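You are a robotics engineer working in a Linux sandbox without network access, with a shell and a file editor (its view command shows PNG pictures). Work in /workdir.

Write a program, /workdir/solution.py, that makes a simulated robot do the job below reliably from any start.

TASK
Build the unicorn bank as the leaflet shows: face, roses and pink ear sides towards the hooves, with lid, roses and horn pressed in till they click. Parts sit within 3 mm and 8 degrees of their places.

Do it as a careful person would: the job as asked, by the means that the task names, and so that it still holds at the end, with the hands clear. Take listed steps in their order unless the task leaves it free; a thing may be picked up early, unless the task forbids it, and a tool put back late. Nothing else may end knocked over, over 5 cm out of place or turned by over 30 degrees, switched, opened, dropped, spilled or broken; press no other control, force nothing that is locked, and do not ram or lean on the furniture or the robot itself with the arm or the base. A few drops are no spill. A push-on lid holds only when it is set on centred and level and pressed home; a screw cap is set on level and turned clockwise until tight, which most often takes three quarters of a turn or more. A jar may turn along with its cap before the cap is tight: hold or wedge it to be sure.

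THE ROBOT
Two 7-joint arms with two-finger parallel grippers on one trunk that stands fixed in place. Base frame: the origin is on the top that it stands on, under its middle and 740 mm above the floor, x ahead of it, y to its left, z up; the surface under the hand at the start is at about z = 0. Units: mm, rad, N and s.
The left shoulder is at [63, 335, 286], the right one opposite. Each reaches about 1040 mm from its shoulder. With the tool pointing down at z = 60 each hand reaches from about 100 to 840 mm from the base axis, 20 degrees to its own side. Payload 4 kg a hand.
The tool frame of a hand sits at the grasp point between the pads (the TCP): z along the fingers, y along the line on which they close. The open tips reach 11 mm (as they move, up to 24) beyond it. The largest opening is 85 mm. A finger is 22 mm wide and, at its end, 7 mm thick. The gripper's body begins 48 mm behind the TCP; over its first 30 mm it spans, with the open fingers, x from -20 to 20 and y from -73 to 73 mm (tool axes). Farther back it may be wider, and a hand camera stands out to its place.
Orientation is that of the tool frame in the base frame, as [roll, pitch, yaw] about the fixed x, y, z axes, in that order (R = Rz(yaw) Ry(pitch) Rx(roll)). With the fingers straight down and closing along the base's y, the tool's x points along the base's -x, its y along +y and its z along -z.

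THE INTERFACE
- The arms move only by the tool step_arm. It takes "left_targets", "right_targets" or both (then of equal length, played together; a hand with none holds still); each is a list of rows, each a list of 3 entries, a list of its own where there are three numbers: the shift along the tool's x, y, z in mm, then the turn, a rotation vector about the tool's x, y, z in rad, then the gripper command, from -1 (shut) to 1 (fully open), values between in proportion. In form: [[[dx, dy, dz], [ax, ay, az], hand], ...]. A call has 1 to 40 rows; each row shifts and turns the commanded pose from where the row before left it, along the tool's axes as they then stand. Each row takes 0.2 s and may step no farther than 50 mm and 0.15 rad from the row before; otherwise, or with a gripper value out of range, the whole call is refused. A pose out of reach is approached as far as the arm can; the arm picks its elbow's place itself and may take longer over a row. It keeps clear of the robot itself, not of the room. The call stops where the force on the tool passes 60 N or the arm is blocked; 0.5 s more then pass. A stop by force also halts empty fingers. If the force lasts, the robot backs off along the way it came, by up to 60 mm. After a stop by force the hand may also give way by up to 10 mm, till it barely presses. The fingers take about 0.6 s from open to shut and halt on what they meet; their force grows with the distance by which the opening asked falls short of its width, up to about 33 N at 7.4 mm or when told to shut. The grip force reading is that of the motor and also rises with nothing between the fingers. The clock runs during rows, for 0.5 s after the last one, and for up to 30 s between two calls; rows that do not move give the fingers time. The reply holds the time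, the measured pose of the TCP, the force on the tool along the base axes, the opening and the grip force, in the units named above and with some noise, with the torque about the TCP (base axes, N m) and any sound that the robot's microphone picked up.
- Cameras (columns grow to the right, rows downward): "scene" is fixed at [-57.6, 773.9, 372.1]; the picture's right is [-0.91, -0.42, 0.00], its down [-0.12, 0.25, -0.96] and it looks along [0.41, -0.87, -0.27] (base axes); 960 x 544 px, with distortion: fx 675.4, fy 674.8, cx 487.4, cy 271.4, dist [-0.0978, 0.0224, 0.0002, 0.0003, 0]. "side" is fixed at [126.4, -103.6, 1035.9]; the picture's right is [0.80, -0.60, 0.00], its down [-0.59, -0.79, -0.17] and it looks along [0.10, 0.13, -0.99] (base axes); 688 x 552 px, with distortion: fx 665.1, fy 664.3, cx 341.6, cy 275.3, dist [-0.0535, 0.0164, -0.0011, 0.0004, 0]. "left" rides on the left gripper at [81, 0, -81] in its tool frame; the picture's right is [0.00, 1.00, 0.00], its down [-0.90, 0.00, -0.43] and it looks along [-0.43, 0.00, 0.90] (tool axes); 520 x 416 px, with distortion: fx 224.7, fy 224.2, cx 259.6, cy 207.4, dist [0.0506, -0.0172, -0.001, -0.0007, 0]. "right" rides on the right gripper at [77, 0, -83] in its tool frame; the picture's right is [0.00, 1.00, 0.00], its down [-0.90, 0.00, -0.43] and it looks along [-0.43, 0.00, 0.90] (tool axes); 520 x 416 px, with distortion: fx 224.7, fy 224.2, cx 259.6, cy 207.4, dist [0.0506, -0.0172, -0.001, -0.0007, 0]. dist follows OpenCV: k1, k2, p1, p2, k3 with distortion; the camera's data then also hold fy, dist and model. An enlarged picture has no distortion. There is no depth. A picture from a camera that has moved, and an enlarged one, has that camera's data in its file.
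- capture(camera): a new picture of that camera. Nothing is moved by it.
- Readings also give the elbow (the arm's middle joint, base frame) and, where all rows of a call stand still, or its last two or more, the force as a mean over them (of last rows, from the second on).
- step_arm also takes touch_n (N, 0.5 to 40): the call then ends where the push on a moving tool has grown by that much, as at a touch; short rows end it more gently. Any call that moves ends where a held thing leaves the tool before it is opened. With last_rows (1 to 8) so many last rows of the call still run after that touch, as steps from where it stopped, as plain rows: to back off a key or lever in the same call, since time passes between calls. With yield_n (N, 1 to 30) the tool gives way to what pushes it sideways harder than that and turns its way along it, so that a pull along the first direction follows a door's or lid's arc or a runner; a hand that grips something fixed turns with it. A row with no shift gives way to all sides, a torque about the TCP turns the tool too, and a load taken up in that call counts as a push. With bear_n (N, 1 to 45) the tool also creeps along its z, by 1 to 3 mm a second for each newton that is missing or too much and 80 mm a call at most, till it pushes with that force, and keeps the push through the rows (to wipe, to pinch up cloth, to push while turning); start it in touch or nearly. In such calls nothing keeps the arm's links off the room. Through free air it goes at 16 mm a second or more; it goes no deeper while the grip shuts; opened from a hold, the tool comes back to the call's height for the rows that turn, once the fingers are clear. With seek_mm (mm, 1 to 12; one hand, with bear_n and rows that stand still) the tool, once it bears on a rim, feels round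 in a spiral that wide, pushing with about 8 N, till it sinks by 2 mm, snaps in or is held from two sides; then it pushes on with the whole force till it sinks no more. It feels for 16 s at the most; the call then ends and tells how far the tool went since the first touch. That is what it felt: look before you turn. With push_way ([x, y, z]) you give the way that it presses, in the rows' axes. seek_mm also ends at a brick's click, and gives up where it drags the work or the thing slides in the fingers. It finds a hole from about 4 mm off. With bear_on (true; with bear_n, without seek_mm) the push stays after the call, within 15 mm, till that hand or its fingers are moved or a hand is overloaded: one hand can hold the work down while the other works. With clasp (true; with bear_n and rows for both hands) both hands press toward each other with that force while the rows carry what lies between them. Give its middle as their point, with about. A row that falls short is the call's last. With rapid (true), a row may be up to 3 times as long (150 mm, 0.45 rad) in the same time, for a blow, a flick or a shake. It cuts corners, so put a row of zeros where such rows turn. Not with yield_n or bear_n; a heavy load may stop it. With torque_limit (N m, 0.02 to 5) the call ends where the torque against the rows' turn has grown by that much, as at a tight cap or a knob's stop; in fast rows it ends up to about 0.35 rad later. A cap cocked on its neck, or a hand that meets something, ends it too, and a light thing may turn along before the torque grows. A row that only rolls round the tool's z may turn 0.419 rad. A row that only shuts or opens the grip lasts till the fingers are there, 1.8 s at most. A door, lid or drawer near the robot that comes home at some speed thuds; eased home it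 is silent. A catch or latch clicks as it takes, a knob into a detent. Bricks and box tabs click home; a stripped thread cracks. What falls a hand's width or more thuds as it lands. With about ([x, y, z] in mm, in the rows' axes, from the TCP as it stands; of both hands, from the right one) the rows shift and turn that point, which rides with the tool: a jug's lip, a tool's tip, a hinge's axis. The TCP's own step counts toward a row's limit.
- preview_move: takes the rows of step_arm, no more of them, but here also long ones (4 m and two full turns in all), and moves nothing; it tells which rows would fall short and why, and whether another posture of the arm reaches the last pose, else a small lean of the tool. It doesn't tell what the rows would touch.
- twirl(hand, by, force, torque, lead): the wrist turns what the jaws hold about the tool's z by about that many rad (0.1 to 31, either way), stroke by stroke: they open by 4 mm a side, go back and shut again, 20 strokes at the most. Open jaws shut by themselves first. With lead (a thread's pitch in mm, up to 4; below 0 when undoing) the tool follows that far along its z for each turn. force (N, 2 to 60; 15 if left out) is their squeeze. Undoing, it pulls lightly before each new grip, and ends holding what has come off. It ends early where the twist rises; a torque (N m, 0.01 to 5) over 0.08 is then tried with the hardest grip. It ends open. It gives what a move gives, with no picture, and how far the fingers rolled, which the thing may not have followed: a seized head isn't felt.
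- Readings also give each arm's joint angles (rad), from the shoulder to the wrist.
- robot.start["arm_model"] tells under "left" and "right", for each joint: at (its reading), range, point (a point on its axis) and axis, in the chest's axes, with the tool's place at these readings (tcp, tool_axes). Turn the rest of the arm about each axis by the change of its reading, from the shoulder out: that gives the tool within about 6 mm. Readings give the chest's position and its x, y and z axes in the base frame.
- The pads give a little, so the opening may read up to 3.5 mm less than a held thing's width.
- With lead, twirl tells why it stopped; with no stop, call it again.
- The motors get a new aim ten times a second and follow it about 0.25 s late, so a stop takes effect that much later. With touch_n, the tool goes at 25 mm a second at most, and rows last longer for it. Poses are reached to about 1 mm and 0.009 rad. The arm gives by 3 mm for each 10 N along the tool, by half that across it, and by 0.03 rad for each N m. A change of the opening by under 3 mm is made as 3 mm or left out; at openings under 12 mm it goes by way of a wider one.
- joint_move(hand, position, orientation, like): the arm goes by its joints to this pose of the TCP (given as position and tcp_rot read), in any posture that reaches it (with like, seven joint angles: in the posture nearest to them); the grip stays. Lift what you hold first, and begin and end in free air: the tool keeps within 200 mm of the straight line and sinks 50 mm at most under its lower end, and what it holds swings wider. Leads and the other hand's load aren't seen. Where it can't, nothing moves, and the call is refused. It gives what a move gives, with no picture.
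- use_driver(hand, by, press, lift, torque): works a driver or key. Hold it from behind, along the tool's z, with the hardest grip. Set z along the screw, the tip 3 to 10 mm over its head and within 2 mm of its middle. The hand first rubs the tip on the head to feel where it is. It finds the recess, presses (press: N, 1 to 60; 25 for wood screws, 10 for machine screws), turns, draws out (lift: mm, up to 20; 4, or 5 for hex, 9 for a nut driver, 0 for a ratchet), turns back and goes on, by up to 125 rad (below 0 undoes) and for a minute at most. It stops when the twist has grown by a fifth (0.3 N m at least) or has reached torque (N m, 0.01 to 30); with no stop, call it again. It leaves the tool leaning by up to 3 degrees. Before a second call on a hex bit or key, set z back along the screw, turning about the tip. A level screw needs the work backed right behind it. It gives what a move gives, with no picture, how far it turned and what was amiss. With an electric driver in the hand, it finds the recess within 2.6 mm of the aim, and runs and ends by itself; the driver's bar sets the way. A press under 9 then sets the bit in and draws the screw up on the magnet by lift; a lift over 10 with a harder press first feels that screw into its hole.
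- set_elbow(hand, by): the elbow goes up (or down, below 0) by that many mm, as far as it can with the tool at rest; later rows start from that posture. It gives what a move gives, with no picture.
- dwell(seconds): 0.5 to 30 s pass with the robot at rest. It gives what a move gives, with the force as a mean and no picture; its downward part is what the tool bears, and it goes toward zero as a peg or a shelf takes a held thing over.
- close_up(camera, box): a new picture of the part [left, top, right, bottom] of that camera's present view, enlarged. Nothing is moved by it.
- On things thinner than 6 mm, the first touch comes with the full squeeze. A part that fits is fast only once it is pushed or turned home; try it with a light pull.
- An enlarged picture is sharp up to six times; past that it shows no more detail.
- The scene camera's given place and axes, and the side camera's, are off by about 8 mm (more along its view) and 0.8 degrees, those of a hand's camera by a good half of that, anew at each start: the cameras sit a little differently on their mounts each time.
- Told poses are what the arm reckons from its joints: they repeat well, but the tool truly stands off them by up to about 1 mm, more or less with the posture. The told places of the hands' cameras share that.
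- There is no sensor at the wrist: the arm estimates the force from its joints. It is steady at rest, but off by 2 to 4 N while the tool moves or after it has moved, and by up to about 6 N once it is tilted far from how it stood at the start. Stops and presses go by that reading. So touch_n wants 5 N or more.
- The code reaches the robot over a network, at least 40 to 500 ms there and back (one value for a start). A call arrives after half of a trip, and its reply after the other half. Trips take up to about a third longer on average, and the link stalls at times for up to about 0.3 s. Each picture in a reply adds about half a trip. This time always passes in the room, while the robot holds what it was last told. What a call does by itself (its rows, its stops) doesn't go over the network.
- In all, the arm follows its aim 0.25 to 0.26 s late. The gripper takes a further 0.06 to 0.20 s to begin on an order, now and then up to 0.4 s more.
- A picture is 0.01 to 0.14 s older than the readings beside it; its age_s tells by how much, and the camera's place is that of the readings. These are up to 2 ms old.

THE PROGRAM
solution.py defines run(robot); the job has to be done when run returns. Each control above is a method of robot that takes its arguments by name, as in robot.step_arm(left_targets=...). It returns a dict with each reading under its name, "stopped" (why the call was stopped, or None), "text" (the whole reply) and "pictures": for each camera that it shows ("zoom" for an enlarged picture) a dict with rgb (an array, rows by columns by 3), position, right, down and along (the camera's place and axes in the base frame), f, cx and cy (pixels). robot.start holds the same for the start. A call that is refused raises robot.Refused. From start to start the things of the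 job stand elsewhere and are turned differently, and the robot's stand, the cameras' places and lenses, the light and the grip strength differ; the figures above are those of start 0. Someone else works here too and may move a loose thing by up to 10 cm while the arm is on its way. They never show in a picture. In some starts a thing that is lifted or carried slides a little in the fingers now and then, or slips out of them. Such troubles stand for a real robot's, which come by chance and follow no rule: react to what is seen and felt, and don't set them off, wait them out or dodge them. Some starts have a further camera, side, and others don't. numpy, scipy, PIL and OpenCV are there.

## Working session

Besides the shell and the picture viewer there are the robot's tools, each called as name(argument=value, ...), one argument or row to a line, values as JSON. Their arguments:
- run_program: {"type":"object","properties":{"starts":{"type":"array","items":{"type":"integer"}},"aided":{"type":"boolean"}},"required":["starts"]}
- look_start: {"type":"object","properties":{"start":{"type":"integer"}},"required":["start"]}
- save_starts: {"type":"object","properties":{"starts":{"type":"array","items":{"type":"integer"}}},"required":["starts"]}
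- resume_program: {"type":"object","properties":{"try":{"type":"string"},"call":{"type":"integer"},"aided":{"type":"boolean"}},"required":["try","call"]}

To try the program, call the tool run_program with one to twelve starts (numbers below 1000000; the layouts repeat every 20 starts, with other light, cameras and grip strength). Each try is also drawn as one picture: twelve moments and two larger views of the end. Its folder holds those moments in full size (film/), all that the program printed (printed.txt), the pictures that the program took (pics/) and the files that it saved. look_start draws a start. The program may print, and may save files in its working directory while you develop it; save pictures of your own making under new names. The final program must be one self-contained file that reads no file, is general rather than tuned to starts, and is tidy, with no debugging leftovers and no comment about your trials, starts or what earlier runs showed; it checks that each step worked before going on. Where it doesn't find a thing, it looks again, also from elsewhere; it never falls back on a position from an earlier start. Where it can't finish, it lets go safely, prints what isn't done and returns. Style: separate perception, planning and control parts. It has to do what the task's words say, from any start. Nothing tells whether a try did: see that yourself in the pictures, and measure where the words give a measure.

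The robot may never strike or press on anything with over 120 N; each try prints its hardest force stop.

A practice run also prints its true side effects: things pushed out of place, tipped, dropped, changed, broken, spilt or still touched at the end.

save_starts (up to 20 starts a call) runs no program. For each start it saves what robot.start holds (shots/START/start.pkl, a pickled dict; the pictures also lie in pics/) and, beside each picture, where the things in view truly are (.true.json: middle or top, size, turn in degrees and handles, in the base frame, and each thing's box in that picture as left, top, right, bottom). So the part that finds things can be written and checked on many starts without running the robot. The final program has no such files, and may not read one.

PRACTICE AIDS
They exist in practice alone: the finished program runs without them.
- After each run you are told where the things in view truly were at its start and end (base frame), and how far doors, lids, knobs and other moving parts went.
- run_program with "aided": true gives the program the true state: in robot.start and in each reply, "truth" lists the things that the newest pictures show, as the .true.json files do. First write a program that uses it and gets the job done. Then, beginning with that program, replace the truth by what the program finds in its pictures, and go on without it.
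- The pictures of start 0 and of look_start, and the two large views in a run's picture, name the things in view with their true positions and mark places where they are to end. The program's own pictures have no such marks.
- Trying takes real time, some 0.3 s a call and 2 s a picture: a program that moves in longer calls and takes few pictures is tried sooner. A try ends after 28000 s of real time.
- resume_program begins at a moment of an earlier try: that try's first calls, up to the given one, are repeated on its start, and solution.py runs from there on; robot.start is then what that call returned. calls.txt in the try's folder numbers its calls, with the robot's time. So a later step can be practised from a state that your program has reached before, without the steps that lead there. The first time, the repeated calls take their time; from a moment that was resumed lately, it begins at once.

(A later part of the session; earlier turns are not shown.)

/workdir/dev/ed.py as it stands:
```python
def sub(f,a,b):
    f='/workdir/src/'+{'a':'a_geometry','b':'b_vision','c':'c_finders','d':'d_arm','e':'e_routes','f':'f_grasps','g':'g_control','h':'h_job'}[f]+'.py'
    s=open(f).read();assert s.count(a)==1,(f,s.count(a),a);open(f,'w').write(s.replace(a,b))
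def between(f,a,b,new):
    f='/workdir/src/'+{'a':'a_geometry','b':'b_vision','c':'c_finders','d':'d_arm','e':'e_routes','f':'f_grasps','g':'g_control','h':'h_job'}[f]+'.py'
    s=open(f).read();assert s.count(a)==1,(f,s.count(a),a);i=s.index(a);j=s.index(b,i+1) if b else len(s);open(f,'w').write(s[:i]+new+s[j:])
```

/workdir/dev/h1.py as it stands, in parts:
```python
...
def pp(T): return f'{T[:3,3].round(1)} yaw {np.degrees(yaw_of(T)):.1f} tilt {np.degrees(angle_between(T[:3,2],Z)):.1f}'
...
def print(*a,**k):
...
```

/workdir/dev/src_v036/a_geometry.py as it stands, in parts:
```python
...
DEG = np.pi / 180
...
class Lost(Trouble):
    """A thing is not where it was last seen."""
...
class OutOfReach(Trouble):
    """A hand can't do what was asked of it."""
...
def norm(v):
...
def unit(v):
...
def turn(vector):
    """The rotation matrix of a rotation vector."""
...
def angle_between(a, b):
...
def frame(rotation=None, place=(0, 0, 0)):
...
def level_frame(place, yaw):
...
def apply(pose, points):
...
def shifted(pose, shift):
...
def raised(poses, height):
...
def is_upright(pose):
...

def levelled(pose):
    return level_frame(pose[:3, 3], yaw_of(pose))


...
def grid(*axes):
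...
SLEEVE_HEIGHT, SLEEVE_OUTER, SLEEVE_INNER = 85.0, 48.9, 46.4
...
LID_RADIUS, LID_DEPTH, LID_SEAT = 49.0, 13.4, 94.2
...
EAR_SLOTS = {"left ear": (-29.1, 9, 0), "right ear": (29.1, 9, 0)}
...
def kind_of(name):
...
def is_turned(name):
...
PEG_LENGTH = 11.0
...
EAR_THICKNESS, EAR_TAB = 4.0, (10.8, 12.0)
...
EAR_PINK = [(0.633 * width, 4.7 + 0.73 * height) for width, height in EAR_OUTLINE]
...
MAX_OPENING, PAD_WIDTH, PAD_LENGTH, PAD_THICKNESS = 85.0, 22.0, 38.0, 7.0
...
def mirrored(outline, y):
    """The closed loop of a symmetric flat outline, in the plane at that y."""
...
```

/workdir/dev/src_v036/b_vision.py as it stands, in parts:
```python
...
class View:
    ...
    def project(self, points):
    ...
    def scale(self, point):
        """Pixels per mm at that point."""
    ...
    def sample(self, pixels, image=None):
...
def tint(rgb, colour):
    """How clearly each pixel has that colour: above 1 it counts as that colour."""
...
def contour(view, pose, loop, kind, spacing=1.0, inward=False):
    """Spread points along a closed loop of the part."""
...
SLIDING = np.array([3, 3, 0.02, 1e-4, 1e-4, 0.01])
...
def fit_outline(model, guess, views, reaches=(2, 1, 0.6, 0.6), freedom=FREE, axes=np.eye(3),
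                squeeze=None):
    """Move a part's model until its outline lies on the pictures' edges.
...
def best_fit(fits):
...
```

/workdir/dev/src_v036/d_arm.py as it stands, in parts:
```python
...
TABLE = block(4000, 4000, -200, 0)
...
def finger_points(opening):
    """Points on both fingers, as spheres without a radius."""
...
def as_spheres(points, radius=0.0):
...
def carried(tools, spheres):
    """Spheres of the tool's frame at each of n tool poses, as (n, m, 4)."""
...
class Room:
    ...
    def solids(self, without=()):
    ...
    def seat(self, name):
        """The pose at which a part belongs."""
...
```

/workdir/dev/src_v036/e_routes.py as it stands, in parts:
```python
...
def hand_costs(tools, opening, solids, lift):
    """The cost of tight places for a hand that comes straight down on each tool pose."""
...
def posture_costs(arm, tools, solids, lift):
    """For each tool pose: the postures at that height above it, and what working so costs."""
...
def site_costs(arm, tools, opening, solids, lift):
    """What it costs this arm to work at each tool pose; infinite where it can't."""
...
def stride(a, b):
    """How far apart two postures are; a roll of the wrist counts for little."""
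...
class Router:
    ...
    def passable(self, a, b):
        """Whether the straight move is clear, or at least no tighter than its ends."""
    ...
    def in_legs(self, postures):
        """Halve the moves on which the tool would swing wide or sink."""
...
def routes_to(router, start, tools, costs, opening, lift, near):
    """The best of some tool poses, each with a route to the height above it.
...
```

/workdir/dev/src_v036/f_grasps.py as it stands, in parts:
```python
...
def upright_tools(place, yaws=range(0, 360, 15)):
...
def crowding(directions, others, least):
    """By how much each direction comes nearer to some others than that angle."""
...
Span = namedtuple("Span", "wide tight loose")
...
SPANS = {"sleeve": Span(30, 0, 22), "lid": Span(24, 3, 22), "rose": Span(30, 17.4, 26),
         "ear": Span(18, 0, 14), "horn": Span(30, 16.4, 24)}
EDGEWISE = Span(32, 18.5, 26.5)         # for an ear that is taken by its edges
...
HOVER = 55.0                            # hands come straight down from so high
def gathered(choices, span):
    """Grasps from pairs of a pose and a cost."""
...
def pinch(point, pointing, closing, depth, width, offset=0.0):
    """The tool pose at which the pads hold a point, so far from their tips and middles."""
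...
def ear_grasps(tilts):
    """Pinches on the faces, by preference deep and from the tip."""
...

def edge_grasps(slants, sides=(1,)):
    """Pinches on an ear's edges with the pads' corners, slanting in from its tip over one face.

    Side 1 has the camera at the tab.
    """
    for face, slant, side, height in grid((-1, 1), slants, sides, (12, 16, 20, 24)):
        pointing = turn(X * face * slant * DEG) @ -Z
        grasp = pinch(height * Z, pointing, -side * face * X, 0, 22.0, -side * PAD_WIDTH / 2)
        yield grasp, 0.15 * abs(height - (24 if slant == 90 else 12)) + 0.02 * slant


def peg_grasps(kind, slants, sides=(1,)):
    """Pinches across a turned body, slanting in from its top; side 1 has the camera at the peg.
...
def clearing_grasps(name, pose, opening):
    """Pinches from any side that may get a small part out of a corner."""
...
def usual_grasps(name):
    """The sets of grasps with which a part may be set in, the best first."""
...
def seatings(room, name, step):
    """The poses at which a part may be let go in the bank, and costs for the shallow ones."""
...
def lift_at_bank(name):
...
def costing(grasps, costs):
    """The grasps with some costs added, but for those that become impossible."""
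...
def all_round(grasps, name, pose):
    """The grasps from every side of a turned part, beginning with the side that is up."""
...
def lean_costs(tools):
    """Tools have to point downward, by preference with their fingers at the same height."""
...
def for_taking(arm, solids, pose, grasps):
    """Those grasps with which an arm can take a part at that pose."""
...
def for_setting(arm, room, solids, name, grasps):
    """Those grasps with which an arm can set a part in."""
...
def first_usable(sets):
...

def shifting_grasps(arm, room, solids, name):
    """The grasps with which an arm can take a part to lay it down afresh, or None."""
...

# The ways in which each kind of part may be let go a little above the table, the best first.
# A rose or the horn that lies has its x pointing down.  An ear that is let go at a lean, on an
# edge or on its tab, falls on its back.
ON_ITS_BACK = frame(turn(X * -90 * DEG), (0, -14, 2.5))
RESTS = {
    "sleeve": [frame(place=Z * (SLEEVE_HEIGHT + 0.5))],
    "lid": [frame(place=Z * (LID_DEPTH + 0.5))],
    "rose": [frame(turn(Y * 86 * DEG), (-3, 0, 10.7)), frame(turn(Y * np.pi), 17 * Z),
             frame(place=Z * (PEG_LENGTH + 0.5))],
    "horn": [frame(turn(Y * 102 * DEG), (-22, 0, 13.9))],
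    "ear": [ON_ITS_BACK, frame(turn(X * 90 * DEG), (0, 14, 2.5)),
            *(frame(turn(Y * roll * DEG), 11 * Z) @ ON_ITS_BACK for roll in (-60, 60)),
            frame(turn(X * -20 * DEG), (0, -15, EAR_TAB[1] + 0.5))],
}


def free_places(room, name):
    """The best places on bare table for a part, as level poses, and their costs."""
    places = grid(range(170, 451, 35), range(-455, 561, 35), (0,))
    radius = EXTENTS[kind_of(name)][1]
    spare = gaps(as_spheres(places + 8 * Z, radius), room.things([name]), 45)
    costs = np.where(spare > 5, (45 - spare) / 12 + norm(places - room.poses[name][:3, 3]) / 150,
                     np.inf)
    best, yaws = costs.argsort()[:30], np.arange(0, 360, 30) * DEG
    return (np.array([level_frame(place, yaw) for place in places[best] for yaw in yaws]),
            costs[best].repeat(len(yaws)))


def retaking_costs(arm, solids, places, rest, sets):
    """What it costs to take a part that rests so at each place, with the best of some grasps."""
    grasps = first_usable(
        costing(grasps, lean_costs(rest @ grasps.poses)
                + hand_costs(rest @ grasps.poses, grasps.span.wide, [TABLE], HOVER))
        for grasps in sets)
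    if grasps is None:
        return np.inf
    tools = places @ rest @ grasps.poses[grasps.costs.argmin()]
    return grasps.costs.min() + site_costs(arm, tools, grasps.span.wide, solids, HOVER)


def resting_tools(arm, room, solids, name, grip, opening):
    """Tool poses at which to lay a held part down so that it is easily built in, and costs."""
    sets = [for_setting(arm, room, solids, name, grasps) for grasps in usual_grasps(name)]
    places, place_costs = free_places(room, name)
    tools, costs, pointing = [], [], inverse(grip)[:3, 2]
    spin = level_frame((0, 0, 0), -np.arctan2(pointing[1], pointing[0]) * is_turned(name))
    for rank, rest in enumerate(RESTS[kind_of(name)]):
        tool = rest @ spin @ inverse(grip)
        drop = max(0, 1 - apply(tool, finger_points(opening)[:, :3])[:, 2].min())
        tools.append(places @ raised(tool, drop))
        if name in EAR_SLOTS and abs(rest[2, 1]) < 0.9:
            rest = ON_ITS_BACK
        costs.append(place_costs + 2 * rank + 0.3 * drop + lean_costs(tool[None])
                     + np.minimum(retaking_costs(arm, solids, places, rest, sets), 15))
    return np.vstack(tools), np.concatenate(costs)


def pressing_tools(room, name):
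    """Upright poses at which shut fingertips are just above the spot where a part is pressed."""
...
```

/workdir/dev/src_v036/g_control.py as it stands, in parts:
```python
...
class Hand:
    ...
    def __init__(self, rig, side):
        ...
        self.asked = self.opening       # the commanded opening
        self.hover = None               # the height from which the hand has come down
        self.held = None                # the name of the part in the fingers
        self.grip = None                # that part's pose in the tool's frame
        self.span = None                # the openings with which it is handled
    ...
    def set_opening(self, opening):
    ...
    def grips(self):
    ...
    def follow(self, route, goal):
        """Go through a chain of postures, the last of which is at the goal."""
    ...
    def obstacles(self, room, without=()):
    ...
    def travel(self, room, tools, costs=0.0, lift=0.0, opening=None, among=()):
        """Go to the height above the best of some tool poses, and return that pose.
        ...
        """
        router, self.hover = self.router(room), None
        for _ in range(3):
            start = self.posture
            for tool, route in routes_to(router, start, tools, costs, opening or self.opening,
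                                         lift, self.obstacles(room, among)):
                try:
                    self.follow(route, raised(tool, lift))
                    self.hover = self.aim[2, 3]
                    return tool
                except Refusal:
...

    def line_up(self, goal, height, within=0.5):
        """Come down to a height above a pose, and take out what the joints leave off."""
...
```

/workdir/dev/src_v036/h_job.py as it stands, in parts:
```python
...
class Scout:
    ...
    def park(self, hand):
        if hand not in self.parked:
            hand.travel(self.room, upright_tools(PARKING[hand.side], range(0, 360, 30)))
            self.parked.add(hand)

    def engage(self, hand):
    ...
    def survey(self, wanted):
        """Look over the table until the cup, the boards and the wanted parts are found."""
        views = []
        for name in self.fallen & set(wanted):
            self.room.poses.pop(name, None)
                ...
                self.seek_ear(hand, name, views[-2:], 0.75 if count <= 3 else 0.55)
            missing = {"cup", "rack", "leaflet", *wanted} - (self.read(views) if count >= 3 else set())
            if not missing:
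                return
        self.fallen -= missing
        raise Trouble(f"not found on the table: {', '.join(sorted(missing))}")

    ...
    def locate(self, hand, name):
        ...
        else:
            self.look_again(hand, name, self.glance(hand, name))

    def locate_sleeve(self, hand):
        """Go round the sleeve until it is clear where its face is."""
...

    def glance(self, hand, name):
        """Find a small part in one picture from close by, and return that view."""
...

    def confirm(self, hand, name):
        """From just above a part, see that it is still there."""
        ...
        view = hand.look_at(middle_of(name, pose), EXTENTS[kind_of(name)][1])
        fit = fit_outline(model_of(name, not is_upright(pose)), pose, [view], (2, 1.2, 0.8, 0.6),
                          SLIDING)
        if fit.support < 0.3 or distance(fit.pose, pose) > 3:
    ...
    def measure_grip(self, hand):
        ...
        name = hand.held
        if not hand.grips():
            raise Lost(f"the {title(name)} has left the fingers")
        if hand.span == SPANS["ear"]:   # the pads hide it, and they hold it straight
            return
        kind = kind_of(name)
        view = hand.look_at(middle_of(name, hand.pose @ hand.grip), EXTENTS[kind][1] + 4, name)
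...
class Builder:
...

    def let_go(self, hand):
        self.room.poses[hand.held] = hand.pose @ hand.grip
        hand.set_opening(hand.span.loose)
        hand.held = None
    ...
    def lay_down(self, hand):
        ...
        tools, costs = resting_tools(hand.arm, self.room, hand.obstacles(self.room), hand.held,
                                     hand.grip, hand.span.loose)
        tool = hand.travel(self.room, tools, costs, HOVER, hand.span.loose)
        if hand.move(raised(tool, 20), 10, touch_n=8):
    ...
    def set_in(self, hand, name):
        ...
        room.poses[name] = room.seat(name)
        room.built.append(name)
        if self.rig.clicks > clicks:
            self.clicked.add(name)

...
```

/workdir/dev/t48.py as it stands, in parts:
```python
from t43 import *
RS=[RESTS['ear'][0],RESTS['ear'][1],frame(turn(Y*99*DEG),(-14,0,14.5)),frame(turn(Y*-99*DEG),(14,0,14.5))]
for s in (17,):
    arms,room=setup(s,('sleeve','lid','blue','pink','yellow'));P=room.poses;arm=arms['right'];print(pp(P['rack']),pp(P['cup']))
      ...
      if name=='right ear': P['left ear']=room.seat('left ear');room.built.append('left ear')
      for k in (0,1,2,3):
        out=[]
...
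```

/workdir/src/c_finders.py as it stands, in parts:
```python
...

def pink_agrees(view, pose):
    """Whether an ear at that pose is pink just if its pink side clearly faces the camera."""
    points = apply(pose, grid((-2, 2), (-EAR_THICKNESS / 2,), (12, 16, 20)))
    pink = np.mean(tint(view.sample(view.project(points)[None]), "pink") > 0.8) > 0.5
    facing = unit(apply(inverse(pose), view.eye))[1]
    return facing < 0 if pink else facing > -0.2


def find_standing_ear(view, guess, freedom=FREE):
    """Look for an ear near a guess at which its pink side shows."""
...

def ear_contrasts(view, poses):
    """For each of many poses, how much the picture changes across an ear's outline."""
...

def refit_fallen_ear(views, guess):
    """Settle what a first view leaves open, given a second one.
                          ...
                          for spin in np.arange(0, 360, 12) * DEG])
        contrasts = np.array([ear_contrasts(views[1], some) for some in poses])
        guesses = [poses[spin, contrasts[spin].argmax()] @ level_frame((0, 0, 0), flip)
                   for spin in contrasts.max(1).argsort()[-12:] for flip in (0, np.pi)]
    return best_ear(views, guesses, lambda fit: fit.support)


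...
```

View /workdir/dev/v.png

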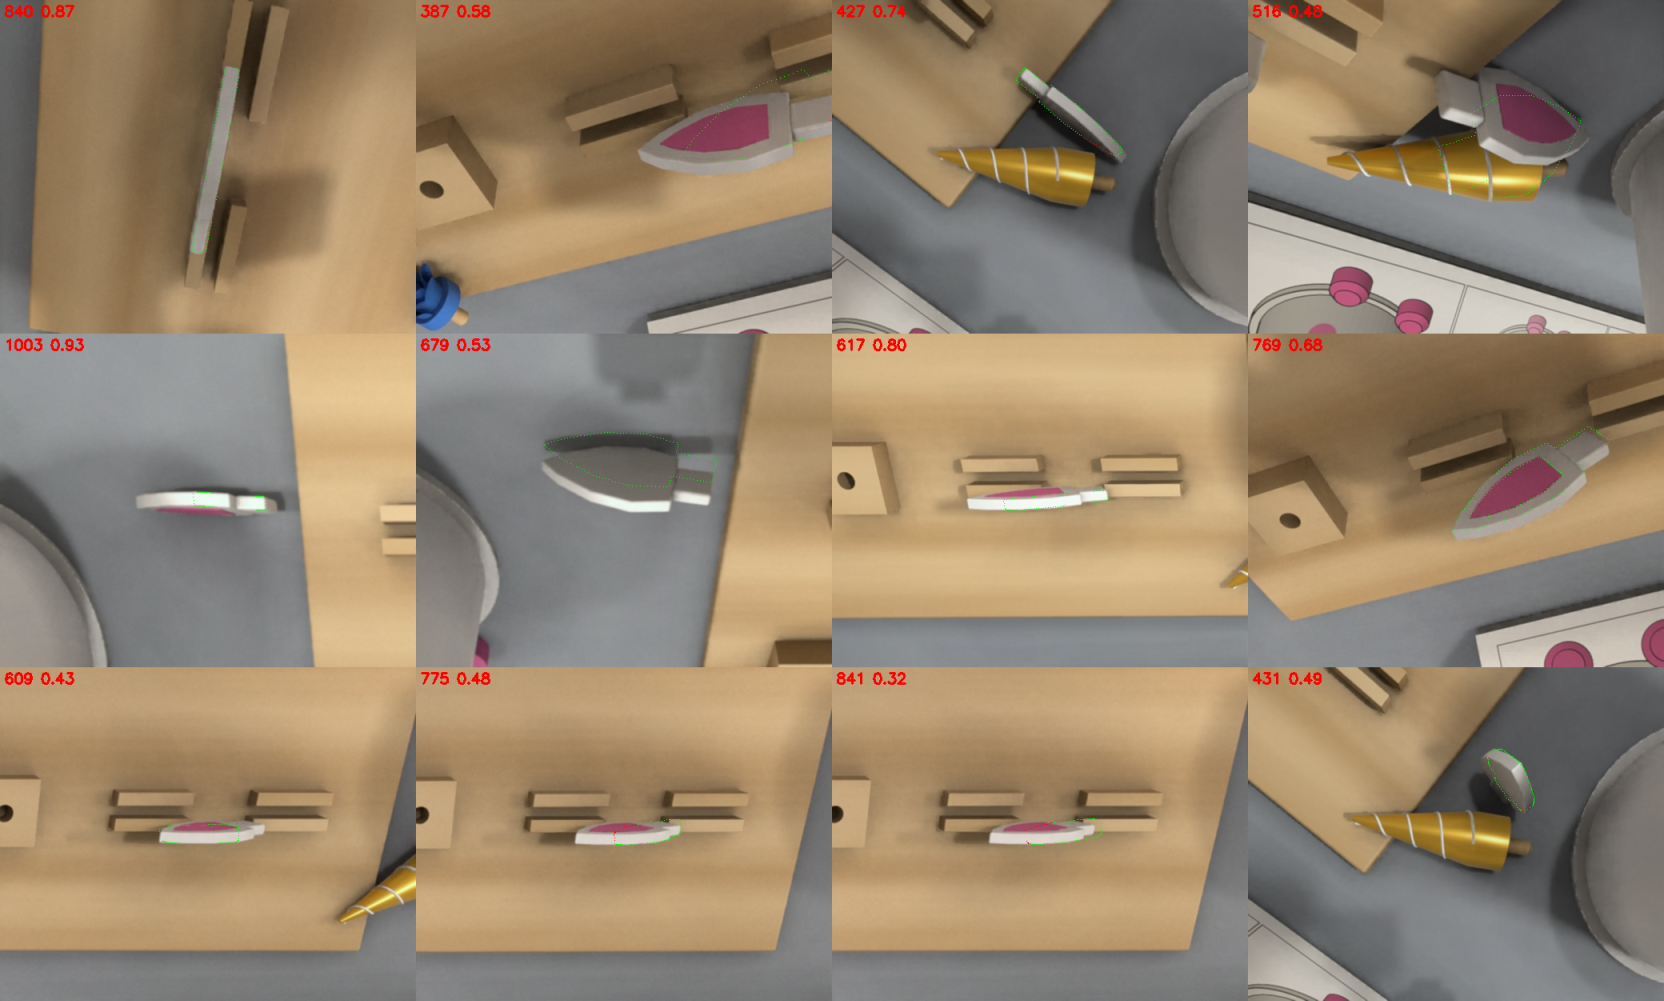

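```bash
cd /workdir; python3 - <<'E'
import sys; sys.path.insert(0,'dev')
from ed import *
between('c','def pink_agrees','def find_standing_ear','''def pink_agrees(view, pose):
    """Whether an ear at that pose is pink just if its pink side faces the camera."""
    facing = unit(apply(inverse(pose), view.eye))[1]
    points = apply(pose, grid((-5, 0, 5), (-EAR_THICKNESS / 2,), (8, 12, 16, 20)))
    pink = np.mean(tint(view.sample(view.project(points)[None]), "pink") > 0.8)
    return pink < 0.15 if facing > 0 else pink > 0.5 or facing > -0.2


''')
between('c','def ear_contrasts','def refit_fallen_ear','''def ear_ratings(view, poses):
    """For many poses of an ear: how much the picture changes across its outline, and is pink."""
    face = contour(view, poses[0], mirrored(EAR_FACE, 0), "any", 3).points
    pixels, within = (view.project(carried(poses, as_spheres(points))[..., :3])
                      for points in (face, mirrored(EAR_PINK, 0) * [0.7, 1, 1]))
    along = unit(np.roll(pixels, -1, 1) - np.roll(pixels, 1, 1))
    across = 2.5 * view.scale(poses[0, :3, 3]) * along[..., ::-1] * [1, -1]
    steps = norm(view.sample(pixels + across) - view.sample(pixels - across))
    return np.tanh(steps / 40).mean(1) + 0.5 * (tint(view.sample(within), "pink") > 0.8).mean(1)


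''')
sub('c','''        contrasts = np.array([ear_contrasts(views[1], some) for some in poses])
        guesses = [poses[spin, contrasts[spin].argmax()] @ level_frame((0, 0, 0), flip)
                   for spin in contrasts.max(1).argsort()[-12:] for flip in (0, np.pi)]
    return best_ear(views, guesses, lambda fit: fit.support)
''','''        ratings = np.array([ear_ratings(views[1], some) for some in poses])
        guesses = [poses[spin, ratings[spin].argmax()] @ level_frame((0, 0, 0), flip)
                   for spin in ratings.max(1).argsort()[-12:] for flip in (0, np.pi)]
    return best_ear(views, guesses,
                    lambda fit: fit.support * (apply(fit.pose, EAR_SOLID)[:, 2].min() > -4))
''')
sub('f','''    for face, slant, side, height in grid((-1, 1), slants, sides, (12, 16, 20, 24)):
        pointing = turn(X * face * slant * DEG) @ -Z
        grasp = pinch(height * Z, pointing, -side * face * X, 0, 22.0, -side * PAD_WIDTH / 2)
        yield grasp, 0.15 * abs(height - (24 if slant == 90 else 12)) + 0.02 * slant
''','''    for face, slant, side, off in grid((-1, 1), slants, sides, (0, 4)):
        pointing, height = turn(X * face * slant * DEG) @ -Z, 24 - off if slant == 90 else 12 + off
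        grasp = pinch(height * Z, pointing, -side * face * X, 0, 22.0, -side * PAD_WIDTH / 2)
        yield grasp, 0.3 * off + 0.02 * slant
''')
sub('g','''        self.hover = None               # the height from which the hand has come down
''','''        self.hover = None               # the height from which the hand has come down
        self.trail = []                 # the postures from which it has travelled
''')
sub('g','''        router, self.hover = self.router(room), None
        for _ in range(3):
            start = self.posture
            for tool, route in routes_to(router, start, tools, costs, opening or self.opening,
                                         lift, self.obstacles(room, among)):
                try:
                    self.follow(route, raised(tool, lift))
''','''        router, self.hover = self.router(room), None
        for _ in range(3):
            start = self.posture
            for tool, route in routes_to(router, start, tools, costs, opening or self.opening,
                                         lift, self.obstacles(room, among)):
                try:
                    self.trail += [start, *route[:-1]]
                    self.follow(route, raised(tool, lift))
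''')
sub('g','''    def line_up(self''','''    def retrace(self, room):
        """Go back to the last posture of its trail that is still in reach."""
        router = self.router(room)
        while self.trail:
            posture = self.trail.pop()
            if stride(self.posture, posture) > 0.1 and router.passable(self.posture, posture):
                return self.follow(router.in_legs([self.posture, posture]), None)
        raise OutOfReach(f"the {self.side} hand has no way out")

    def line_up(self''')
sub('h','''        if hand not in self.parked:
            hand.travel(self.room, upright_tools(PARKING[hand.side], range(0, 360, 30)))
            self.parked.add(hand)
''','''        for _ in range(12):
            if hand in self.parked:
                return
            try:
                hand.travel(self.room, upright_tools(PARKING[hand.side], range(0, 360, 30)))
                self.parked.add(hand)
            except OutOfReach:
                hand.retrace(self.room)
        raise OutOfReach(f"the {hand.side} hand can't get out of the way")
''')
sub('h','''            missing = {"cup", "rack", "leaflet", *wanted} - (self.read(views) if count >= 3 else set())
            if not missing:
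                return
        self.fallen -= missing
''','''            if count >= 3:
                missing = {"cup", *wanted} - self.read(views)
                missing |= {"rack", "leaflet"} - set(self.room.poses)
                if not missing:
                    return
        self.fallen -= missing
''')
sub('h','''        views = []
        for name in self.fallen & set(wanted):''','''        views, missing = [], {"cup", *wanted}
        for name in self.fallen & set(wanted):''')
between('h','    def glance(self','    def confirm(self','''    def locate_ear(self, hand, name):
        """Look at an ear from its pink side if it should stand in a slot, else from above first."""
        room = self.room

        def from_front(_, lines):
            return 5 * angle_between(lines, ear_front(room.poses[name]))

        if name not in self.fallen:
            view = self.look(hand, name, 190, from_front, 14)
            fit = find_standing_ear(view, room.poses[name])
            if fit.support > 0.5:
                self.accept(name, fit, 0.5)
                return self.look_again(hand, name, view)
            self.fallen.add(name)
        first = self.look(hand, name, 190, lambda _, lines: 8 * angle_between(lines, Z), 14)
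        self.accept(name, find_fallen_ear(self.past_things(first, name)), 0.5)
        before = first.eye - room.poses[name][:3, 3]
        second = self.look(hand, name, 180, lambda tools, lines: 0.4 * from_front(tools, lines)
                           + 6 * crowding(lines, [before], 50 * DEG), 18)
        self.accept(name, refit_fallen_ear([first, second], room.poses[name]), 0.42)

    def glance(self, hand, name):
        """Find a rose or the horn in one picture from close by, and return that view."""
        floor = LID_SEAT * (self.room.poses[name][2, 3] > LID_SEAT - 20)
        view = self.look(hand, name, 190, lambda _, lines: 3 * angle_between(lines, Z), 20)
        patches = peg_blobs(self.past_things(view, name), name, floor)
        self.accept(name, best_fit(fit_peg_part(view, name, blob) for blob in patches), 0.35)
        return view

    def look_again(self, hand, name, first):
        """Refine a small part's pose with a second picture, from another side."""
        pose = self.room.poses[name]
        before = first.eye - pose[:3, 3]

        def rate(_, lines):
            oblique = np.abs(lines @ pose[:3, 2]) if is_turned(name) else -lines @ ear_front(pose)
            return 2 * oblique + 6 * crowding(lines, [before], 50 * DEG)

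        views = [first, self.look(hand, name, 170, rate, 4)]
        guesses = [shifted(pose, unit(before) * depth) for depth in (0, -2, 2, -4, 4, -7, 7)]
        self.accept(name, best_fit(fit_outline(model_of(name, False), guess, views)
                                   for guess in guesses), 0.4)

''')
sub('h','''        else:
            self.look_again(hand, name, self.glance(hand, name))
''','''        elif name in EAR_SLOTS:
            self.locate_ear(hand, name)
        else:
            self.look_again(hand, name, self.glance(hand, name))
''')
sub('h','''        fit = fit_outline(model_of(name, not is_upright(pose)), pose, [view], (2, 1.2, 0.8, 0.6),
                          SLIDING)''','''        fit = fit_outline(model_of(name, name in self.fallen), pose, [view], (2, 1.2, 0.8, 0.6),
                          SLIDING)''')
sub('h','''        room.built.append(name)
        if self.rig.clicks''','''        room.built.append(name)
        self.scout.fallen.discard(name)
        if self.rig.clicks''')
sub('h','''        if not hand.grips():
            raise Lost("it has left the fingers")
        self.let_go(hand)
''','''        if not hand.grips():
            raise Lost("it has left the fingers")
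        self.scout.fallen |= {hand.held} & set(EAR_SLOTS)
        self.let_go(hand)
''')
E
grep -n "is_upright" src/*.py; cd dev; time python3 t58.py; python3 t48.py
```

```text
src/a_geometry.py:128:def is_upright(pose):
03442 28.0 94 87.0 840,387 0.48 e1.5 dt-10 n-0 | 461,387 0.60 e1.4 dt-1 n-1 | 628,387 0.46 e4.6 dt+5 n-2
03442 12.0 99 93.0 520,516 0.71 e2.4 dt+1 n4 | 427,516 0.39 e1.1 dt+0 n1 | 513,516 0.47 e58.3 dt-89 n-179
03541 26.0 16 -89.0 
03542 26.0 0 -99.0 
03544 31.0 59 -94.0 264,259 0.73 e0.4 dt-1 n-4
03641 12.0 99 88.0 649,679 0.63 e1.1 dt+0 n-3 | 638,569 0.47 e1.6 dt+6 n1 | 602,605 0.44 e5.5 dt+13 n-2 | 956,641 0.63 e1.2 dt+1 n-3 | 566,605 0.45 e1.5 dt+5 n0 | 980,679 0.50 e1.2 dt+8 n0 | 956,569 0.66 e1.1 dt+1 n-3 | 1003,679 0.39 e4.5 dt-13 n-3 | 1034,641 0.64 e1.4 dt+1 n-4
03642 26.0 0 -99.0 426,410 0.65 e0.8 dt+1 n-9 | 431 miss 0.49 | 426,433 0.60 e2.3 dt+1 n-11 | 438,410 0.57 e1.5 dt+2 n-9 | 431 miss 0.49 | 408,410 0.63 e1.0 dt+1 n-10 | 408,433 0.56 e0.3 dt+1 n-9 | 438,433 0.53 e0.5 dt+2 n-9
03642 31.0 63 -90.0 609 miss 0.43 | 775 miss 0.48 | 781,604 0.43 e6.0 dt-5 n4 | 888,769 0.72 e2.4 dt-1 n-1 | 631,907 0.62 e1.3 dt-1 n-1 | 617,769 0.68 e3.5 dt-2 n-0 | 841 miss 0.32 | 817,769 0.73 e2.9 dt-1 n-1 | 543,545 0.67 e0.9 dt-1 n-1
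03643 26.0 0 -96.0 636,596 0.22 e65.6 dt+128 n-16 | 636,426 0.29 e63.5 dt+164 n-24 | 636,552 0.22 e69.8 dt+70 n-12 | 636,747 0.23 e67.0 dt+127 n-16
[ 314. -100.    0.] yaw -97.0 tilt 0.0 [339.    85.28   0.  ] yaw -88.0 tilt 0.0
17 left ear 0 ['32 4.4 30', 'shift rest 0 [ 380. -434.    2.] z-axis [0. 1. 0.] cost 7.1 1.2s', 'shift rest 0 [ 333. -427.    2.] z-axis [0.9 0.5 0. ] cost 7.0 1.2s', '32 4.7 30']
17 left ear 1 ['shift rest 1 [ 331. -420.    2.] z-axis [ 1. -0.  0.] cost 18.8 1.1s', 'shift rest 4 [ 302. -433.   12.] z-axis [0.2 0.3 0.9] cost 14.9 1.2s', 'shift rest 1 [ 338. -467.    2.] z-axis [0.5 0.9 0. ] cost 18.8 1.1s', 'shift rest 1 [ 392. -462.    2.] z-axis [-0.9  0.5  0. ] cost 19.0 0.9s']
17 left ear 2 ['shift rest 4 [ 295. -420.   12.] z-axis [ 0.3 -0.   0.9] cost 15.2 0.9s', 'shift rest 4 [ 295. -420.   12.] z-axis [ 0.3 -0.   0.9] cost 15.3 0.8s', 'shift rest 3 [ 332. -310.   14.] z-axis [ 0.9 -0.5  0. ] cost 15.7 1.1s', 'shift rest 3 [ 332. -310.   12.] z-axis [ 0.9 -0.5  0. ] cost 14.6 1.1s']
17 left ear 3 ['shift rest 2 [ 378. -399.   14.] z-axis [-0.  1.  0.] cost 13.0 1.1s', 'shift rest 2 [ 343. -434.   12.] z-axis [-0.  1.  0.] cost 12.0 1.1s', '18 7.5 45', '18 7.1 45']
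17 right ear 0 ['32 4.5 30', 'shift rest 0 [ 380. -434.    2.] z-axis [0. 1. 0.] cost 7.2 1.1s', 'shift rest 0 [ 333. -427.    2.] z-axis [0.9 0.5 0. ] cost 7.0 1.1s', '32 4.8 30']
17 right ear 1 ['shift rest 1 [ 331. -420.    2.] z-axis [ 1. -0.  0.] cost 18.8 1.1s', 'shift rest 4 [ 302. -433.   12.] z-axis [0.2 0.3 0.9] cost 15.0 1.1s', 'shift rest 1 [ 338. -467.    2.] z-axis [0.5 0.9 0. ] cost 18.8 1.1s', 'shift rest 1 [ 392. -462.    2.] z-axis [-0.9  0.5  0. ] cost 19.0 1.1s']
17 right ear 2 ['shift rest 4 [ 295. -420.   12.] z-axis [ 0.3 -0.   0.9] cost 15.3 1.1s', 'shift rest 4 [ 295. -420.   12.] z-axis [ 0.3 -0.   0.9] cost 15.4 1.1s', 'shift rest 3 [ 332. -310.   14.] z-axis [ 0.9 -0.5  0. ] cost 15.8 1.3s', 'shift rest 3 [ 332. -310.   12.] z-axis [ 0.9 -0.5  0. ] cost 14.7 1.3s']
17 right ear 3 ['shift rest 2 [ 378. -399.   14.] z-axis [-0.  1.  0.] cost 13.0 1.0s', 'shift rest 2 [ 343. -434.   12.] z-axis [-0.  1.  0.] cost 12.1 1.0s', '18 6.7 60', '18 6.9 60']
real	1m11.115s
user	1m10.182s
sys	0m0.297s
```

```bash
cd /workdir/dev; cat t43.py; cat > t59.py <<'E'
from t43 import *
for s in (17,11,1,4):
    arms,room=setup(s,('sleeve','lid','blue','pink','yellow'));P=room.poses;print(s,pp(P['cup']))
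    for name in EAR_SLOTS:
      if name=='right ear': P['left ear']=room.seat('left ear');room.built.append('left ear')
      for h in arms:
        G=gathered(edge_grasps((30,40,50,60)),EDGEWISE);poses,dc=seatings(room,name,20);out=[]
        for g,c in zip(G.poses,G.costs):
            if g[1,2]>0: continue
            tools=poses@g;sol=room.solids([name])
            a=posture_costs(arms[h],tools,sol,lift_at_bank(name))[1].min(1);b=hand_costs(tools,G.span.loose,sol,lift_at_bank(name))
            out.append(f'{np.degrees(angle_between(g[:3,2],-Z)):.0f}: a{a.min():.1f} h{b.round(1).tolist()}')
        print('  ',name,h,' '.join(out))
E
python3 t59.py
```

```text
from t42 import *
def rest(arm,room,name,g):
    t=time.time();T,c=resting_tools(arm,room,room.solids([name]),name,inverse(g.poses[g.costs.argmin()]),g.span.loose)
    c=c+site_costs(arm,T,g.span.loose,room.solids([name]),HOVER);i=c.argmin();p=T[i]@inverse(g.poses[g.costs.argmin()])
    return f'rest {i//360} {p[:3,3].round()} z-axis {p[:3,2].round(1)} cost {c[i]:.1f} {time.time()-t:.1f}s'
def at(run,name,n):
    S=pickle.load(open(f'/workdir/runs/{run}/states.pkl','rb'));d=pickle.load(open(f'/workdir/runs/{run}/start.pkl','rb'));chest=frame(np.transpose(d['chest axes']),d['chest position'])
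    st=[x for l,x in S if x['n']<=n and name in x['poses'] and name not in x['built'] and abs(x['poses'][name][2,2]-1)>1e-9][-1]
    room=Room();room.poses=st['poses'];room.built=st['built'];print(run,name,st['n'],room.poses[name][:3,3].round(),room.poses[name][:3,2].round(1))
    for h in('left','right'):
        arm=Arm(d['arm_model'][h],chest);t=time.time();b=building_grasps(arm,room,room.solids([name]),name);g=shifting_grasps(arm,room,room.solids([name]),name)
        print('  ',h,info(b),info(g),round(time.time()-t,1),g and rest(arm,room,name,g))
if __name__=='__main__':
    for a in sys.argv[1:]: r,name,n=a.split(':');at(r,name,int(n))
17 [339.    85.28   0.  ] yaw -88.0 tilt 0.0
   left ear left 30: ainf h[inf, inf, inf] 30: ainf h[inf, inf, inf] 40: a1.4 h[inf, inf, inf] 40: a1.5 h[inf, inf, inf] 50: ainf h[inf, inf, inf] 50: a1.7 h[inf, inf, inf] 60: ainf h[inf, inf, inf] 60: ainf h[inf, inf, inf]
   left ear right 30: ainf h[inf, inf, inf] 30: ainf h[inf, inf, inf] 40: a1.4 h[inf, inf, inf] 40: a1.4 h[inf, inf, inf] 50: ainf h[inf, inf, inf] 50: ainf h[inf, inf, inf] 60: ainf h[inf, inf, inf] 60: ainf h[inf, inf, inf]
   right ear left 30: ainf h[inf, inf, inf] 30: ainf h[inf, inf, inf] 40: a1.2 h[inf, inf, inf] 40: a1.6 h[inf, inf, inf] 50: ainf h[inf, inf, inf] 50: a1.8 h[inf, inf, inf] 60: ainf h[inf, inf, inf] 60: ainf h[inf, inf, inf]
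   right ear right 30: ainf h[inf, inf, inf] 30: ainf h[inf, inf, inf] 40: a1.1 h[inf, inf, inf] 40: a1.2 h[inf, inf, inf] 50: ainf h[inf, inf, inf] 50: a2.7 h[inf, inf, inf] 60: ainf h[inf, inf, inf] 60: ainf h[inf, inf, inf]
11 [350.  30.   0.] yaw -90.0 tilt 0.0
   left ear left 30: ainf h[inf, inf, inf] 30: ainf h[inf, inf, inf] 40: a1.4 h[inf, inf, inf] 40: a1.7 h[inf, inf, inf] 50: ainf h[inf, inf, inf] 50: a1.9 h[inf, inf, inf] 60: ainf h[inf, inf, inf] 60: ainf h[inf, inf, inf]
   left ear right 30: ainf h[inf, inf, inf] 30: ainf h[inf, inf, inf] 40: a1.1 h[inf, inf, inf] 40: a1.2 h[inf, inf, inf] 50: ainf h[inf, inf, inf] 50: a2.7 h[inf, inf, inf] 60: ainf h[inf, inf, inf] 60: ainf h[inf, inf, inf]
   right ear left 30: ainf h[inf, inf, inf] 30: ainf h[inf, inf, inf] 40: a1.2 h[inf, inf, inf] 40: a1.3 h[inf, inf, inf] 50: ainf h[inf, inf, inf] 50: a2.2 h[inf, inf, inf] 60: ainf h[inf, inf, inf] 60: ainf h[inf, inf, inf]
   right ear right 30: ainf h[inf, inf, inf] 30: ainf h[inf, inf, inf] 40: a1.2 h[inf, inf, inf] 40: a1.5 h[inf, inf, inf] 50: ainf h[inf, inf, inf] 50: a2.0 h[inf, inf, inf] 60: ainf h[inf, inf, inf] 60: ainf h[inf, inf, inf]
1 [327.99 -21.58   0.  ] yaw -87.0 tilt 0.0
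   left ear left 30: a1.0 h[inf, inf, inf] 30: ainf h[inf, inf, inf] 40: a1.0 h[inf, inf, inf] 40: a1.1 h[inf, inf, inf] 50: a1.3 h[inf, inf, inf] 50: a1.3 h[inf, inf, inf] 60: ainf h[inf, inf, inf] 60: ainf h[inf, inf, inf]
   left ear right 30: a1.0 h[inf, inf, inf] 30: ainf h[inf, inf, inf] 40: a1.0 h[inf, inf, inf] 40: a1.1 h[inf, inf, inf] 50: a1.5 h[inf, inf, inf] 50: a1.5 h[inf, inf, inf] 60: ainf h[inf, inf, inf] 60: ainf h[inf, inf, inf]
   right ear left 30: a1.1 h[inf, inf, inf] 30: ainf h[inf, inf, inf] 40: a1.0 h[inf, inf, inf] 40: a1.1 h[inf, inf, inf] 50: a1.6 h[inf, inf, inf] 50: a1.5 h[inf, inf, inf] 60: ainf h[inf, inf, inf] 60: ainf h[inf, inf, inf]
   right ear right 30: a1.1 h[inf, inf, inf] 30: ainf h[inf, inf, inf] 40: a1.1 h[inf, inf, inf] 40: a1.2 h[inf, inf, inf] 50: a1.7 h[inf, inf, inf] 50: a1.6 h[inf, inf, inf] 60: ainf h[inf, inf, inf] 60: ainf h[inf, inf, inf]
4 [297.9    8.25   0.  ] yaw -81.0 tilt 0.0
   left ear left 30: a0.6 h[inf, inf, inf] 30: a0.6 h[inf, inf, inf] 40: a0.7 h[inf, inf, inf] 40: a0.7 h[inf, inf, inf] 50: a0.8 h[inf, inf, inf] 50: a0.8 h[inf, inf, inf] 60: ainf h[inf, inf, inf] 60: ainf h[inf, inf, inf]
   left ear right 30: a0.7 h[inf, inf, inf] 30: a0.7 h[inf, inf, inf] 40: a0.9 h[inf, inf, inf] 40: a0.9 h[inf, inf, inf] 50: a1.4 h[inf, inf, inf] 50: a1.4 h[inf, inf, inf] 60: ainf h[inf, inf, inf] 60: ainf h[inf, inf, inf]
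   right ear left 30: a0.7 h[inf, inf, inf] 30: a0.7 h[inf, inf, inf] 40: a0.7 h[inf, inf, inf] 40: a0.7 h[inf, inf, inf] 50: a0.9 h[inf, inf, inf] 50: a0.9 h[inf, inf, inf] 60: ainf h[inf, inf, inf] 60: ainf h[inf, inf, inf]
   right ear right 30: a0.7 h[inf, inf, inf] 30: a0.8 h[inf, inf, inf] 40: a0.8 h[inf, inf, inf] 40: a0.9 h[inf, inf, inf] 50: a1.2 h[inf, inf, inf] 50: a1.2 h[inf, inf, inf] 60: ainf h[inf, inf, inf] 60: ainf h[inf, inf, inf]
```

```bash
cd /workdir; python3 - <<'E'
import sys; sys.path.insert(0,'dev')
from ed import *
between('a','def is_upright','def levelled','')
between('f','def edge_grasps','def peg_grasps','''def edge_grasps(slants, sides=(1,)):
    """Pinches on an ear's edges where it is widest, slanting in from its tip over one face.

    A corner of each pad holds it.  Side 1 has the camera at the tab.
    """
    for face, slant, side in grid((-1, 1), slants, sides):
        pointing, height = turn(X * face * slant * DEG) @ -Z, 24 if slant == 90 else 12
        grasp = pinch(height * Z, pointing, -side * face * X, 0, 22.0, -side * PAD_WIDTH / 2)
        yield grasp, 0.02 * slant


''')
between('f','def shifting_grasps','def free_places','''# The ways in which each kind of part may be let go a little above the table, the best first.
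# A rose or the horn that lies has its x pointing down.  An ear that is let go at a lean, on its
# tab or on an edge, falls on its back.
ON_ITS_BACK = frame(turn(X * -90 * DEG), (0, -14, 2.5))
ON_ITS_FACE = frame(turn(X * 90 * DEG), (0, 14, 2.5))
ON_ITS_TAB = frame(turn(X * -16 * DEG), (0, -15, EAR_TAB[1] + 0.5))
RESTS = {
    "sleeve": [frame(place=Z * (SLEEVE_HEIGHT + 0.5))],
    "lid": [frame(place=Z * (LID_DEPTH + 0.5))],
    "rose": [frame(turn(Y * 86 * DEG), (-3, 0, 10.7)), frame(turn(Y * np.pi), 17 * Z),
             frame(place=Z * (PEG_LENGTH + 0.5))],
    "horn": [frame(turn(Y * 102 * DEG), (-22, 0, 13.9))],
    "ear": [ON_ITS_BACK, ON_ITS_TAB,
            *(frame(turn(Y * roll * DEG), 11 * Z) @ ON_ITS_BACK for roll in (-60, 60)), ON_ITS_FACE],
}


def for_resting(rest, grasps):
    """Those grasps that leave room for the table when their part rests so."""
    tools = rest @ grasps.poses
    return costing(grasps, lean_costs(tools) + hand_costs(tools, grasps.span.wide, [TABLE], HOVER))


def tipping_grasps():
    """The grasps with which an ear that lies on its face can be stood on its tab."""
    return for_resting(ON_ITS_TAB, gathered(edge_grasps(range(30, 51, 5), (1, -1)), EDGEWISE))


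def shifting_grasps(arm, room, solids, name):
    """The grasps with which an arm can take a part to lay it down afresh, or None."""
    pose, kind = room.poses[name], kind_of(name)
    if is_turned(name):
        across = gathered(peg_grasps(kind, range(60, 136, 15), (1, -1)), SPANS[kind])
        across = costing(across, hand_costs(RESTS[kind][0] @ across.poses, 26, [TABLE], HOVER)
                         + (across.poses[:, 2, 0] > 0))
        sets, openings = [all_round(across, name, pose)], (27, 34)
    elif kind == "ear":
        sets = [gathered(ear_grasps(range(-105, 106, 15)), SPANS[kind]),
                *([tipping_grasps()] if pose[2, 1] > 0.5 else []),
                gathered(edge_grasps(range(30, 91, 15), (1, -1)), EDGEWISE)]
        openings = (34, 60)
    else:
        sets, openings = usual_grasps(name), ()
    sets = itertools.chain(sets, (
        gathered(clearing_grasps(name, pose, wide), Span(wide, wide - 9.5, wide))
        for wide in openings))
    return first_usable(for_taking(arm, solids, pose, grasps) for grasps in sets)


''')
between('f','def retaking_costs','def pressing_tools','''def retaking_costs(arm, solids, places, rest, sets):
    """What it costs to take a part that rests so at each place, with the best of some grasps."""
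    grasps = first_usable(for_resting(rest, grasps) for grasps in sets)
    if grasps is None:
        return np.inf
    tools = places @ rest @ grasps.poses[grasps.costs.argmin()]
    return grasps.costs.min() + site_costs(arm, tools, grasps.span.wide, solids, HOVER)


def resting_tools(arm, room, solids, name, grip, opening):
    """Tool poses at which to lay a held part down so that it is easily built in, and costs."""
    sets = [for_setting(arm, room, solids, name, grasps) for grasps in usual_grasps(name)]
    places, place_costs = free_places(room, name)
    tools, costs, pointing = [], [], inverse(grip)[:3, 2]
    spin = level_frame((0, 0, 0), -np.arctan2(pointing[1], pointing[0]) * is_turned(name))
    for rank, rest in enumerate(RESTS[kind_of(name)]):
        tool = rest @ spin @ inverse(grip)
        drop = max(0, 1 - apply(tool, finger_points(opening)[:, :3])[:, 2].min())
        tools.append(places @ raised(tool, drop))
        if rest is ON_ITS_FACE:
            later = 5 + retaking_costs(arm, solids, places, rest, [tipping_grasps()])
        else:
            later = retaking_costs(arm, solids, places, ON_ITS_BACK if name in EAR_SLOTS else rest,
                                   sets)
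        costs.append(place_costs + 2 * rank + 0.3 * drop + lean_costs(tool[None])
                     + np.minimum(later, 18))
    return np.vstack(tools), np.concatenate(costs)


''')
sub('f','''    costs = np.where(spare > 5, (45 - spare) / 12 + norm(places - room.poses[name][:3, 3]) / 150,
                     np.inf)
''','''    costs = np.where(spare > 5, (45 - spare) / 12 + norm(places - room.poses[name][:3, 3]) / 150
                     + np.maximum(0, 240 - norm(places)) / 50, np.inf)
''')
sub('h','''    def let_go(self, hand):
        self.room.poses[hand.held] = hand.pose @ hand.grip
        hand.set_opening(hand.span.loose)''','''    def let_go(self, hand, opening):
        self.room.poses[hand.held] = hand.pose @ hand.grip
        hand.set_opening(opening)''')
sub('h','''                                     hand.grip, hand.span.loose)
        tool = hand.travel(self.room, tools, costs, HOVER, hand.span.loose)''','''                                     hand.grip, hand.span.wide)
        tool = hand.travel(self.room, tools, costs, HOVER, hand.span.wide)''')
sub('h','''set(EAR_SLOTS)
        self.let_go(hand)''','''set(EAR_SLOTS)
        self.let_go(hand, hand.span.wide)''')
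sub('h','''        self.let_go(hand)
        room.poses[name]''','''        self.let_go(hand, hand.span.loose)
        room.poses[name]''')
E
cd dev; sed -i 's/g.span.loose/g.span.wide/g' t43.py; sed -i "s/RS=\[RESTS\['ear'\]\[0\],RESTS\['ear'\]\[1\]/RS=[ON_ITS_BACK,ON_ITS_FACE/; s/for s in (17,)/for s in (17,11)/; s/in (0,1,2,3):/in (0,1,2):/" t48.py; python3 t48.py | sed -e 's/  */ /g; s/z-axis //g; s/shift rest/R/g; s/ [0-9.]*s.\(,\|\]\)/ |/g'; python3 -c "
from lib import *
g=tipping_grasps()
for p,c in zip(g.poses,g.costs): print(p[:3,2],p[:3,0],round(c,1),hand_costs((ON_ITS_FACE@p)[None],32,[TABLE],HOVER))"
```

```text
[ 314. -100. 0.] yaw -97.0 tilt 0.0 [339. 85.28 0. ] yaw -88.0 tilt 0.0
17 left ear 0 ['32 4.4 30', 'R 0 [ 380. -434. 2.] [0. 1. 0.] cost 7.0 | 'R 0 [ 333. -427. 2.] [0.9 0.5 0. ] cost 6.9 | '32 4.7 30']
17 left ear 1 ['R 4 [ 333. -427. 2.] [0.9 0.5 0. ] cost 18.6 | 'R 1 [ 302. -433. 12.] [0.1 0.2 1. ] cost 8.5 | 'R 1 [ 338. -433. 12.] [0.1 0.2 1. ] cost 8.5 | 'R 4 [ 380. -434. 2.] [0. 1. 0.] cost 18.7 |
17 left ear 2 ['R 1 [ 295. -420. 12.] [ 0.3 -0. 1. ] cost 9.1 | 'R 1 [ 295. -420. 12.] [ 0.3 -0. 1. ] cost 9.2 | 'R 3 [ 332. -310. 14.] [ 0.9 -0.5 0. ] cost 16.0 | 'R 3 [ 332. -310. 12.] [ 0.9 -0.5 0. ] cost 14.9 |
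17 right ear 0 ['32 4.5 30', 'R 0 [ 380. -434. 2.] [0. 1. 0.] cost 7.1 | 'R 0 [ 333. -427. 2.] [0.9 0.5 0. ] cost 7.0 | '32 4.8 30']
17 right ear 1 ['R 4 [ 333. -427. 2.] [0.9 0.5 0. ] cost 18.6 | 'R 1 [ 302. -433. 12.] [0.1 0.2 1. ] cost 8.5 | 'R 1 [ 338. -433. 12.] [0.1 0.2 1. ] cost 8.6 | 'R 4 [ 380. -434. 2.] [0. 1. 0.] cost 18.7 |
17 right ear 2 ['R 1 [ 295. -420. 12.] [ 0.3 -0. 1. ] cost 9.2 | 'R 1 [ 295. -420. 12.] [ 0.3 -0. 1. ] cost 9.3 | 'R 3 [ 332. -310. 14.] [ 0.9 -0.5 0. ] cost 16.1 | 'R 3 [ 332. -310. 12.] [ 0.9 -0.5 0. ] cost 15.0 |
[ 325. -155. 0.] yaw -90.0 tilt 0.0 [350. 30. 0.] yaw -90.0 tilt 0.0
11 left ear 0 ['32 4.5 30', 'R 0 [ 415. -434. 2.] [0. 1. 0.] cost 7.1 | 'R 0 [ 333. -427. 2.] [0.9 0.5 0. ] cost 6.9 | '32 4.8 30']
11 left ear 1 ['R 4 [ 333. -427. 2.] [0.9 0.5 0. ] cost 18.6 | 'R 1 [ 297. -428. 12.] [0.2 0.1 1. ] cost 8.6 | 'R 1 [ 332. -462. 12.] [0.2 0.1 1. ] cost 8.7 | 'R 4 [ 415. -434. 2.] [0. 1. 0.] cost 18.8 |
11 left ear 2 ['R 1 [ 295. -420. 12.] [ 0.3 -0. 1. ] cost 9.2 | 'R 1 [ 295. -420. 12.] [ 0.3 -0. 1. ] cost 9.3 | 'R 3 [ 332. -345. 14.] [ 0.9 -0.5 0. ] cost 16.3 | 'R 3 [ 332. -345. 12.] [ 0.9 -0.5 0. ] cost 15.2 |
11 right ear 0 ['32 4.6 30', 'R 0 [ 415. -434. 2.] [0. 1. 0.] cost 7.2 | 'R 0 [ 333. -427. 2.] [0.9 0.5 0. ] cost 7.1 | '32 4.9 30']
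11 right ear 1 ['R 4 [ 333. -427. 2.] [0.9 0.5 0. ] cost 18.6 | 'R 1 [ 297. -428. 12.] [0.2 0.1 1. ] cost 8.8 | 'R 1 [ 332. -462. 12.] [0.2 0.1 1. ] cost 8.8 | 'R 4 [ 415. -434. 2.] [0. 1. 0.] cost 18.8 |
11 right ear 2 ['18 7.9 45', '18 7.8 45', 'R 3 [ 332. -345. 14.] [ 0.9 -0.5 0. ] cost 16.4 | 'R 3 [ 332. -345. 12.] [ 0.9 -0.5 0. ] cost 15.3 |
[ 0.    -0.5   -0.866] [ 0.     0.866 -0.5  ] 1.2 [0.916]
[ 0.    -0.5   -0.866] [ 0.    -0.866  0.5  ] 1.2 [inf]
[ 0.    -0.574 -0.819] [ 0.    -0.819  0.574] 1.3 [inf]
[ 0.    -0.643 -0.766] [ 0.    -0.766  0.643] 1.5 [inf]
[ 0.    -0.707 -0.707] [ 0.    -0.707  0.707] 1.6 [1.058]
[ 0.    -0.766 -0.643] [ 0.    -0.643  0.766] 2.5 [0.881]
[ 0.     0.5   -0.866] [ 0.    -0.866 -0.5  ] 1.2 [inf]
[ 0.     0.5   -0.866] [-0.     0.866  0.5  ] 1.2 [inf]
[ 0.     0.574 -0.819] [ 0.    -0.819 -0.574] 1.3 [inf]
[ 0.     0.574 -0.819] [-0.     0.819  0.574] 1.3 [inf]
[ 0.     0.643 -0.766] [ 0.    -0.766 -0.643] 1.4 [inf]
[ 0.     0.643 -0.766] [-0.     0.766  0.643] 1.4 [inf]
[ 0.     0.707 -0.707] [ 0.    -0.707 -0.707] 1.5 [inf]
[ 0.     0.707 -0.707] [-0.     0.707  0.707] 1.5 [inf]
[ 0.     0.766 -0.643] [ 0.    -0.643 -0.766] 1.6 [inf]
[ 0.     0.766 -0.643] [-0.     0.643  0.766] 1.6 [inf]
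```

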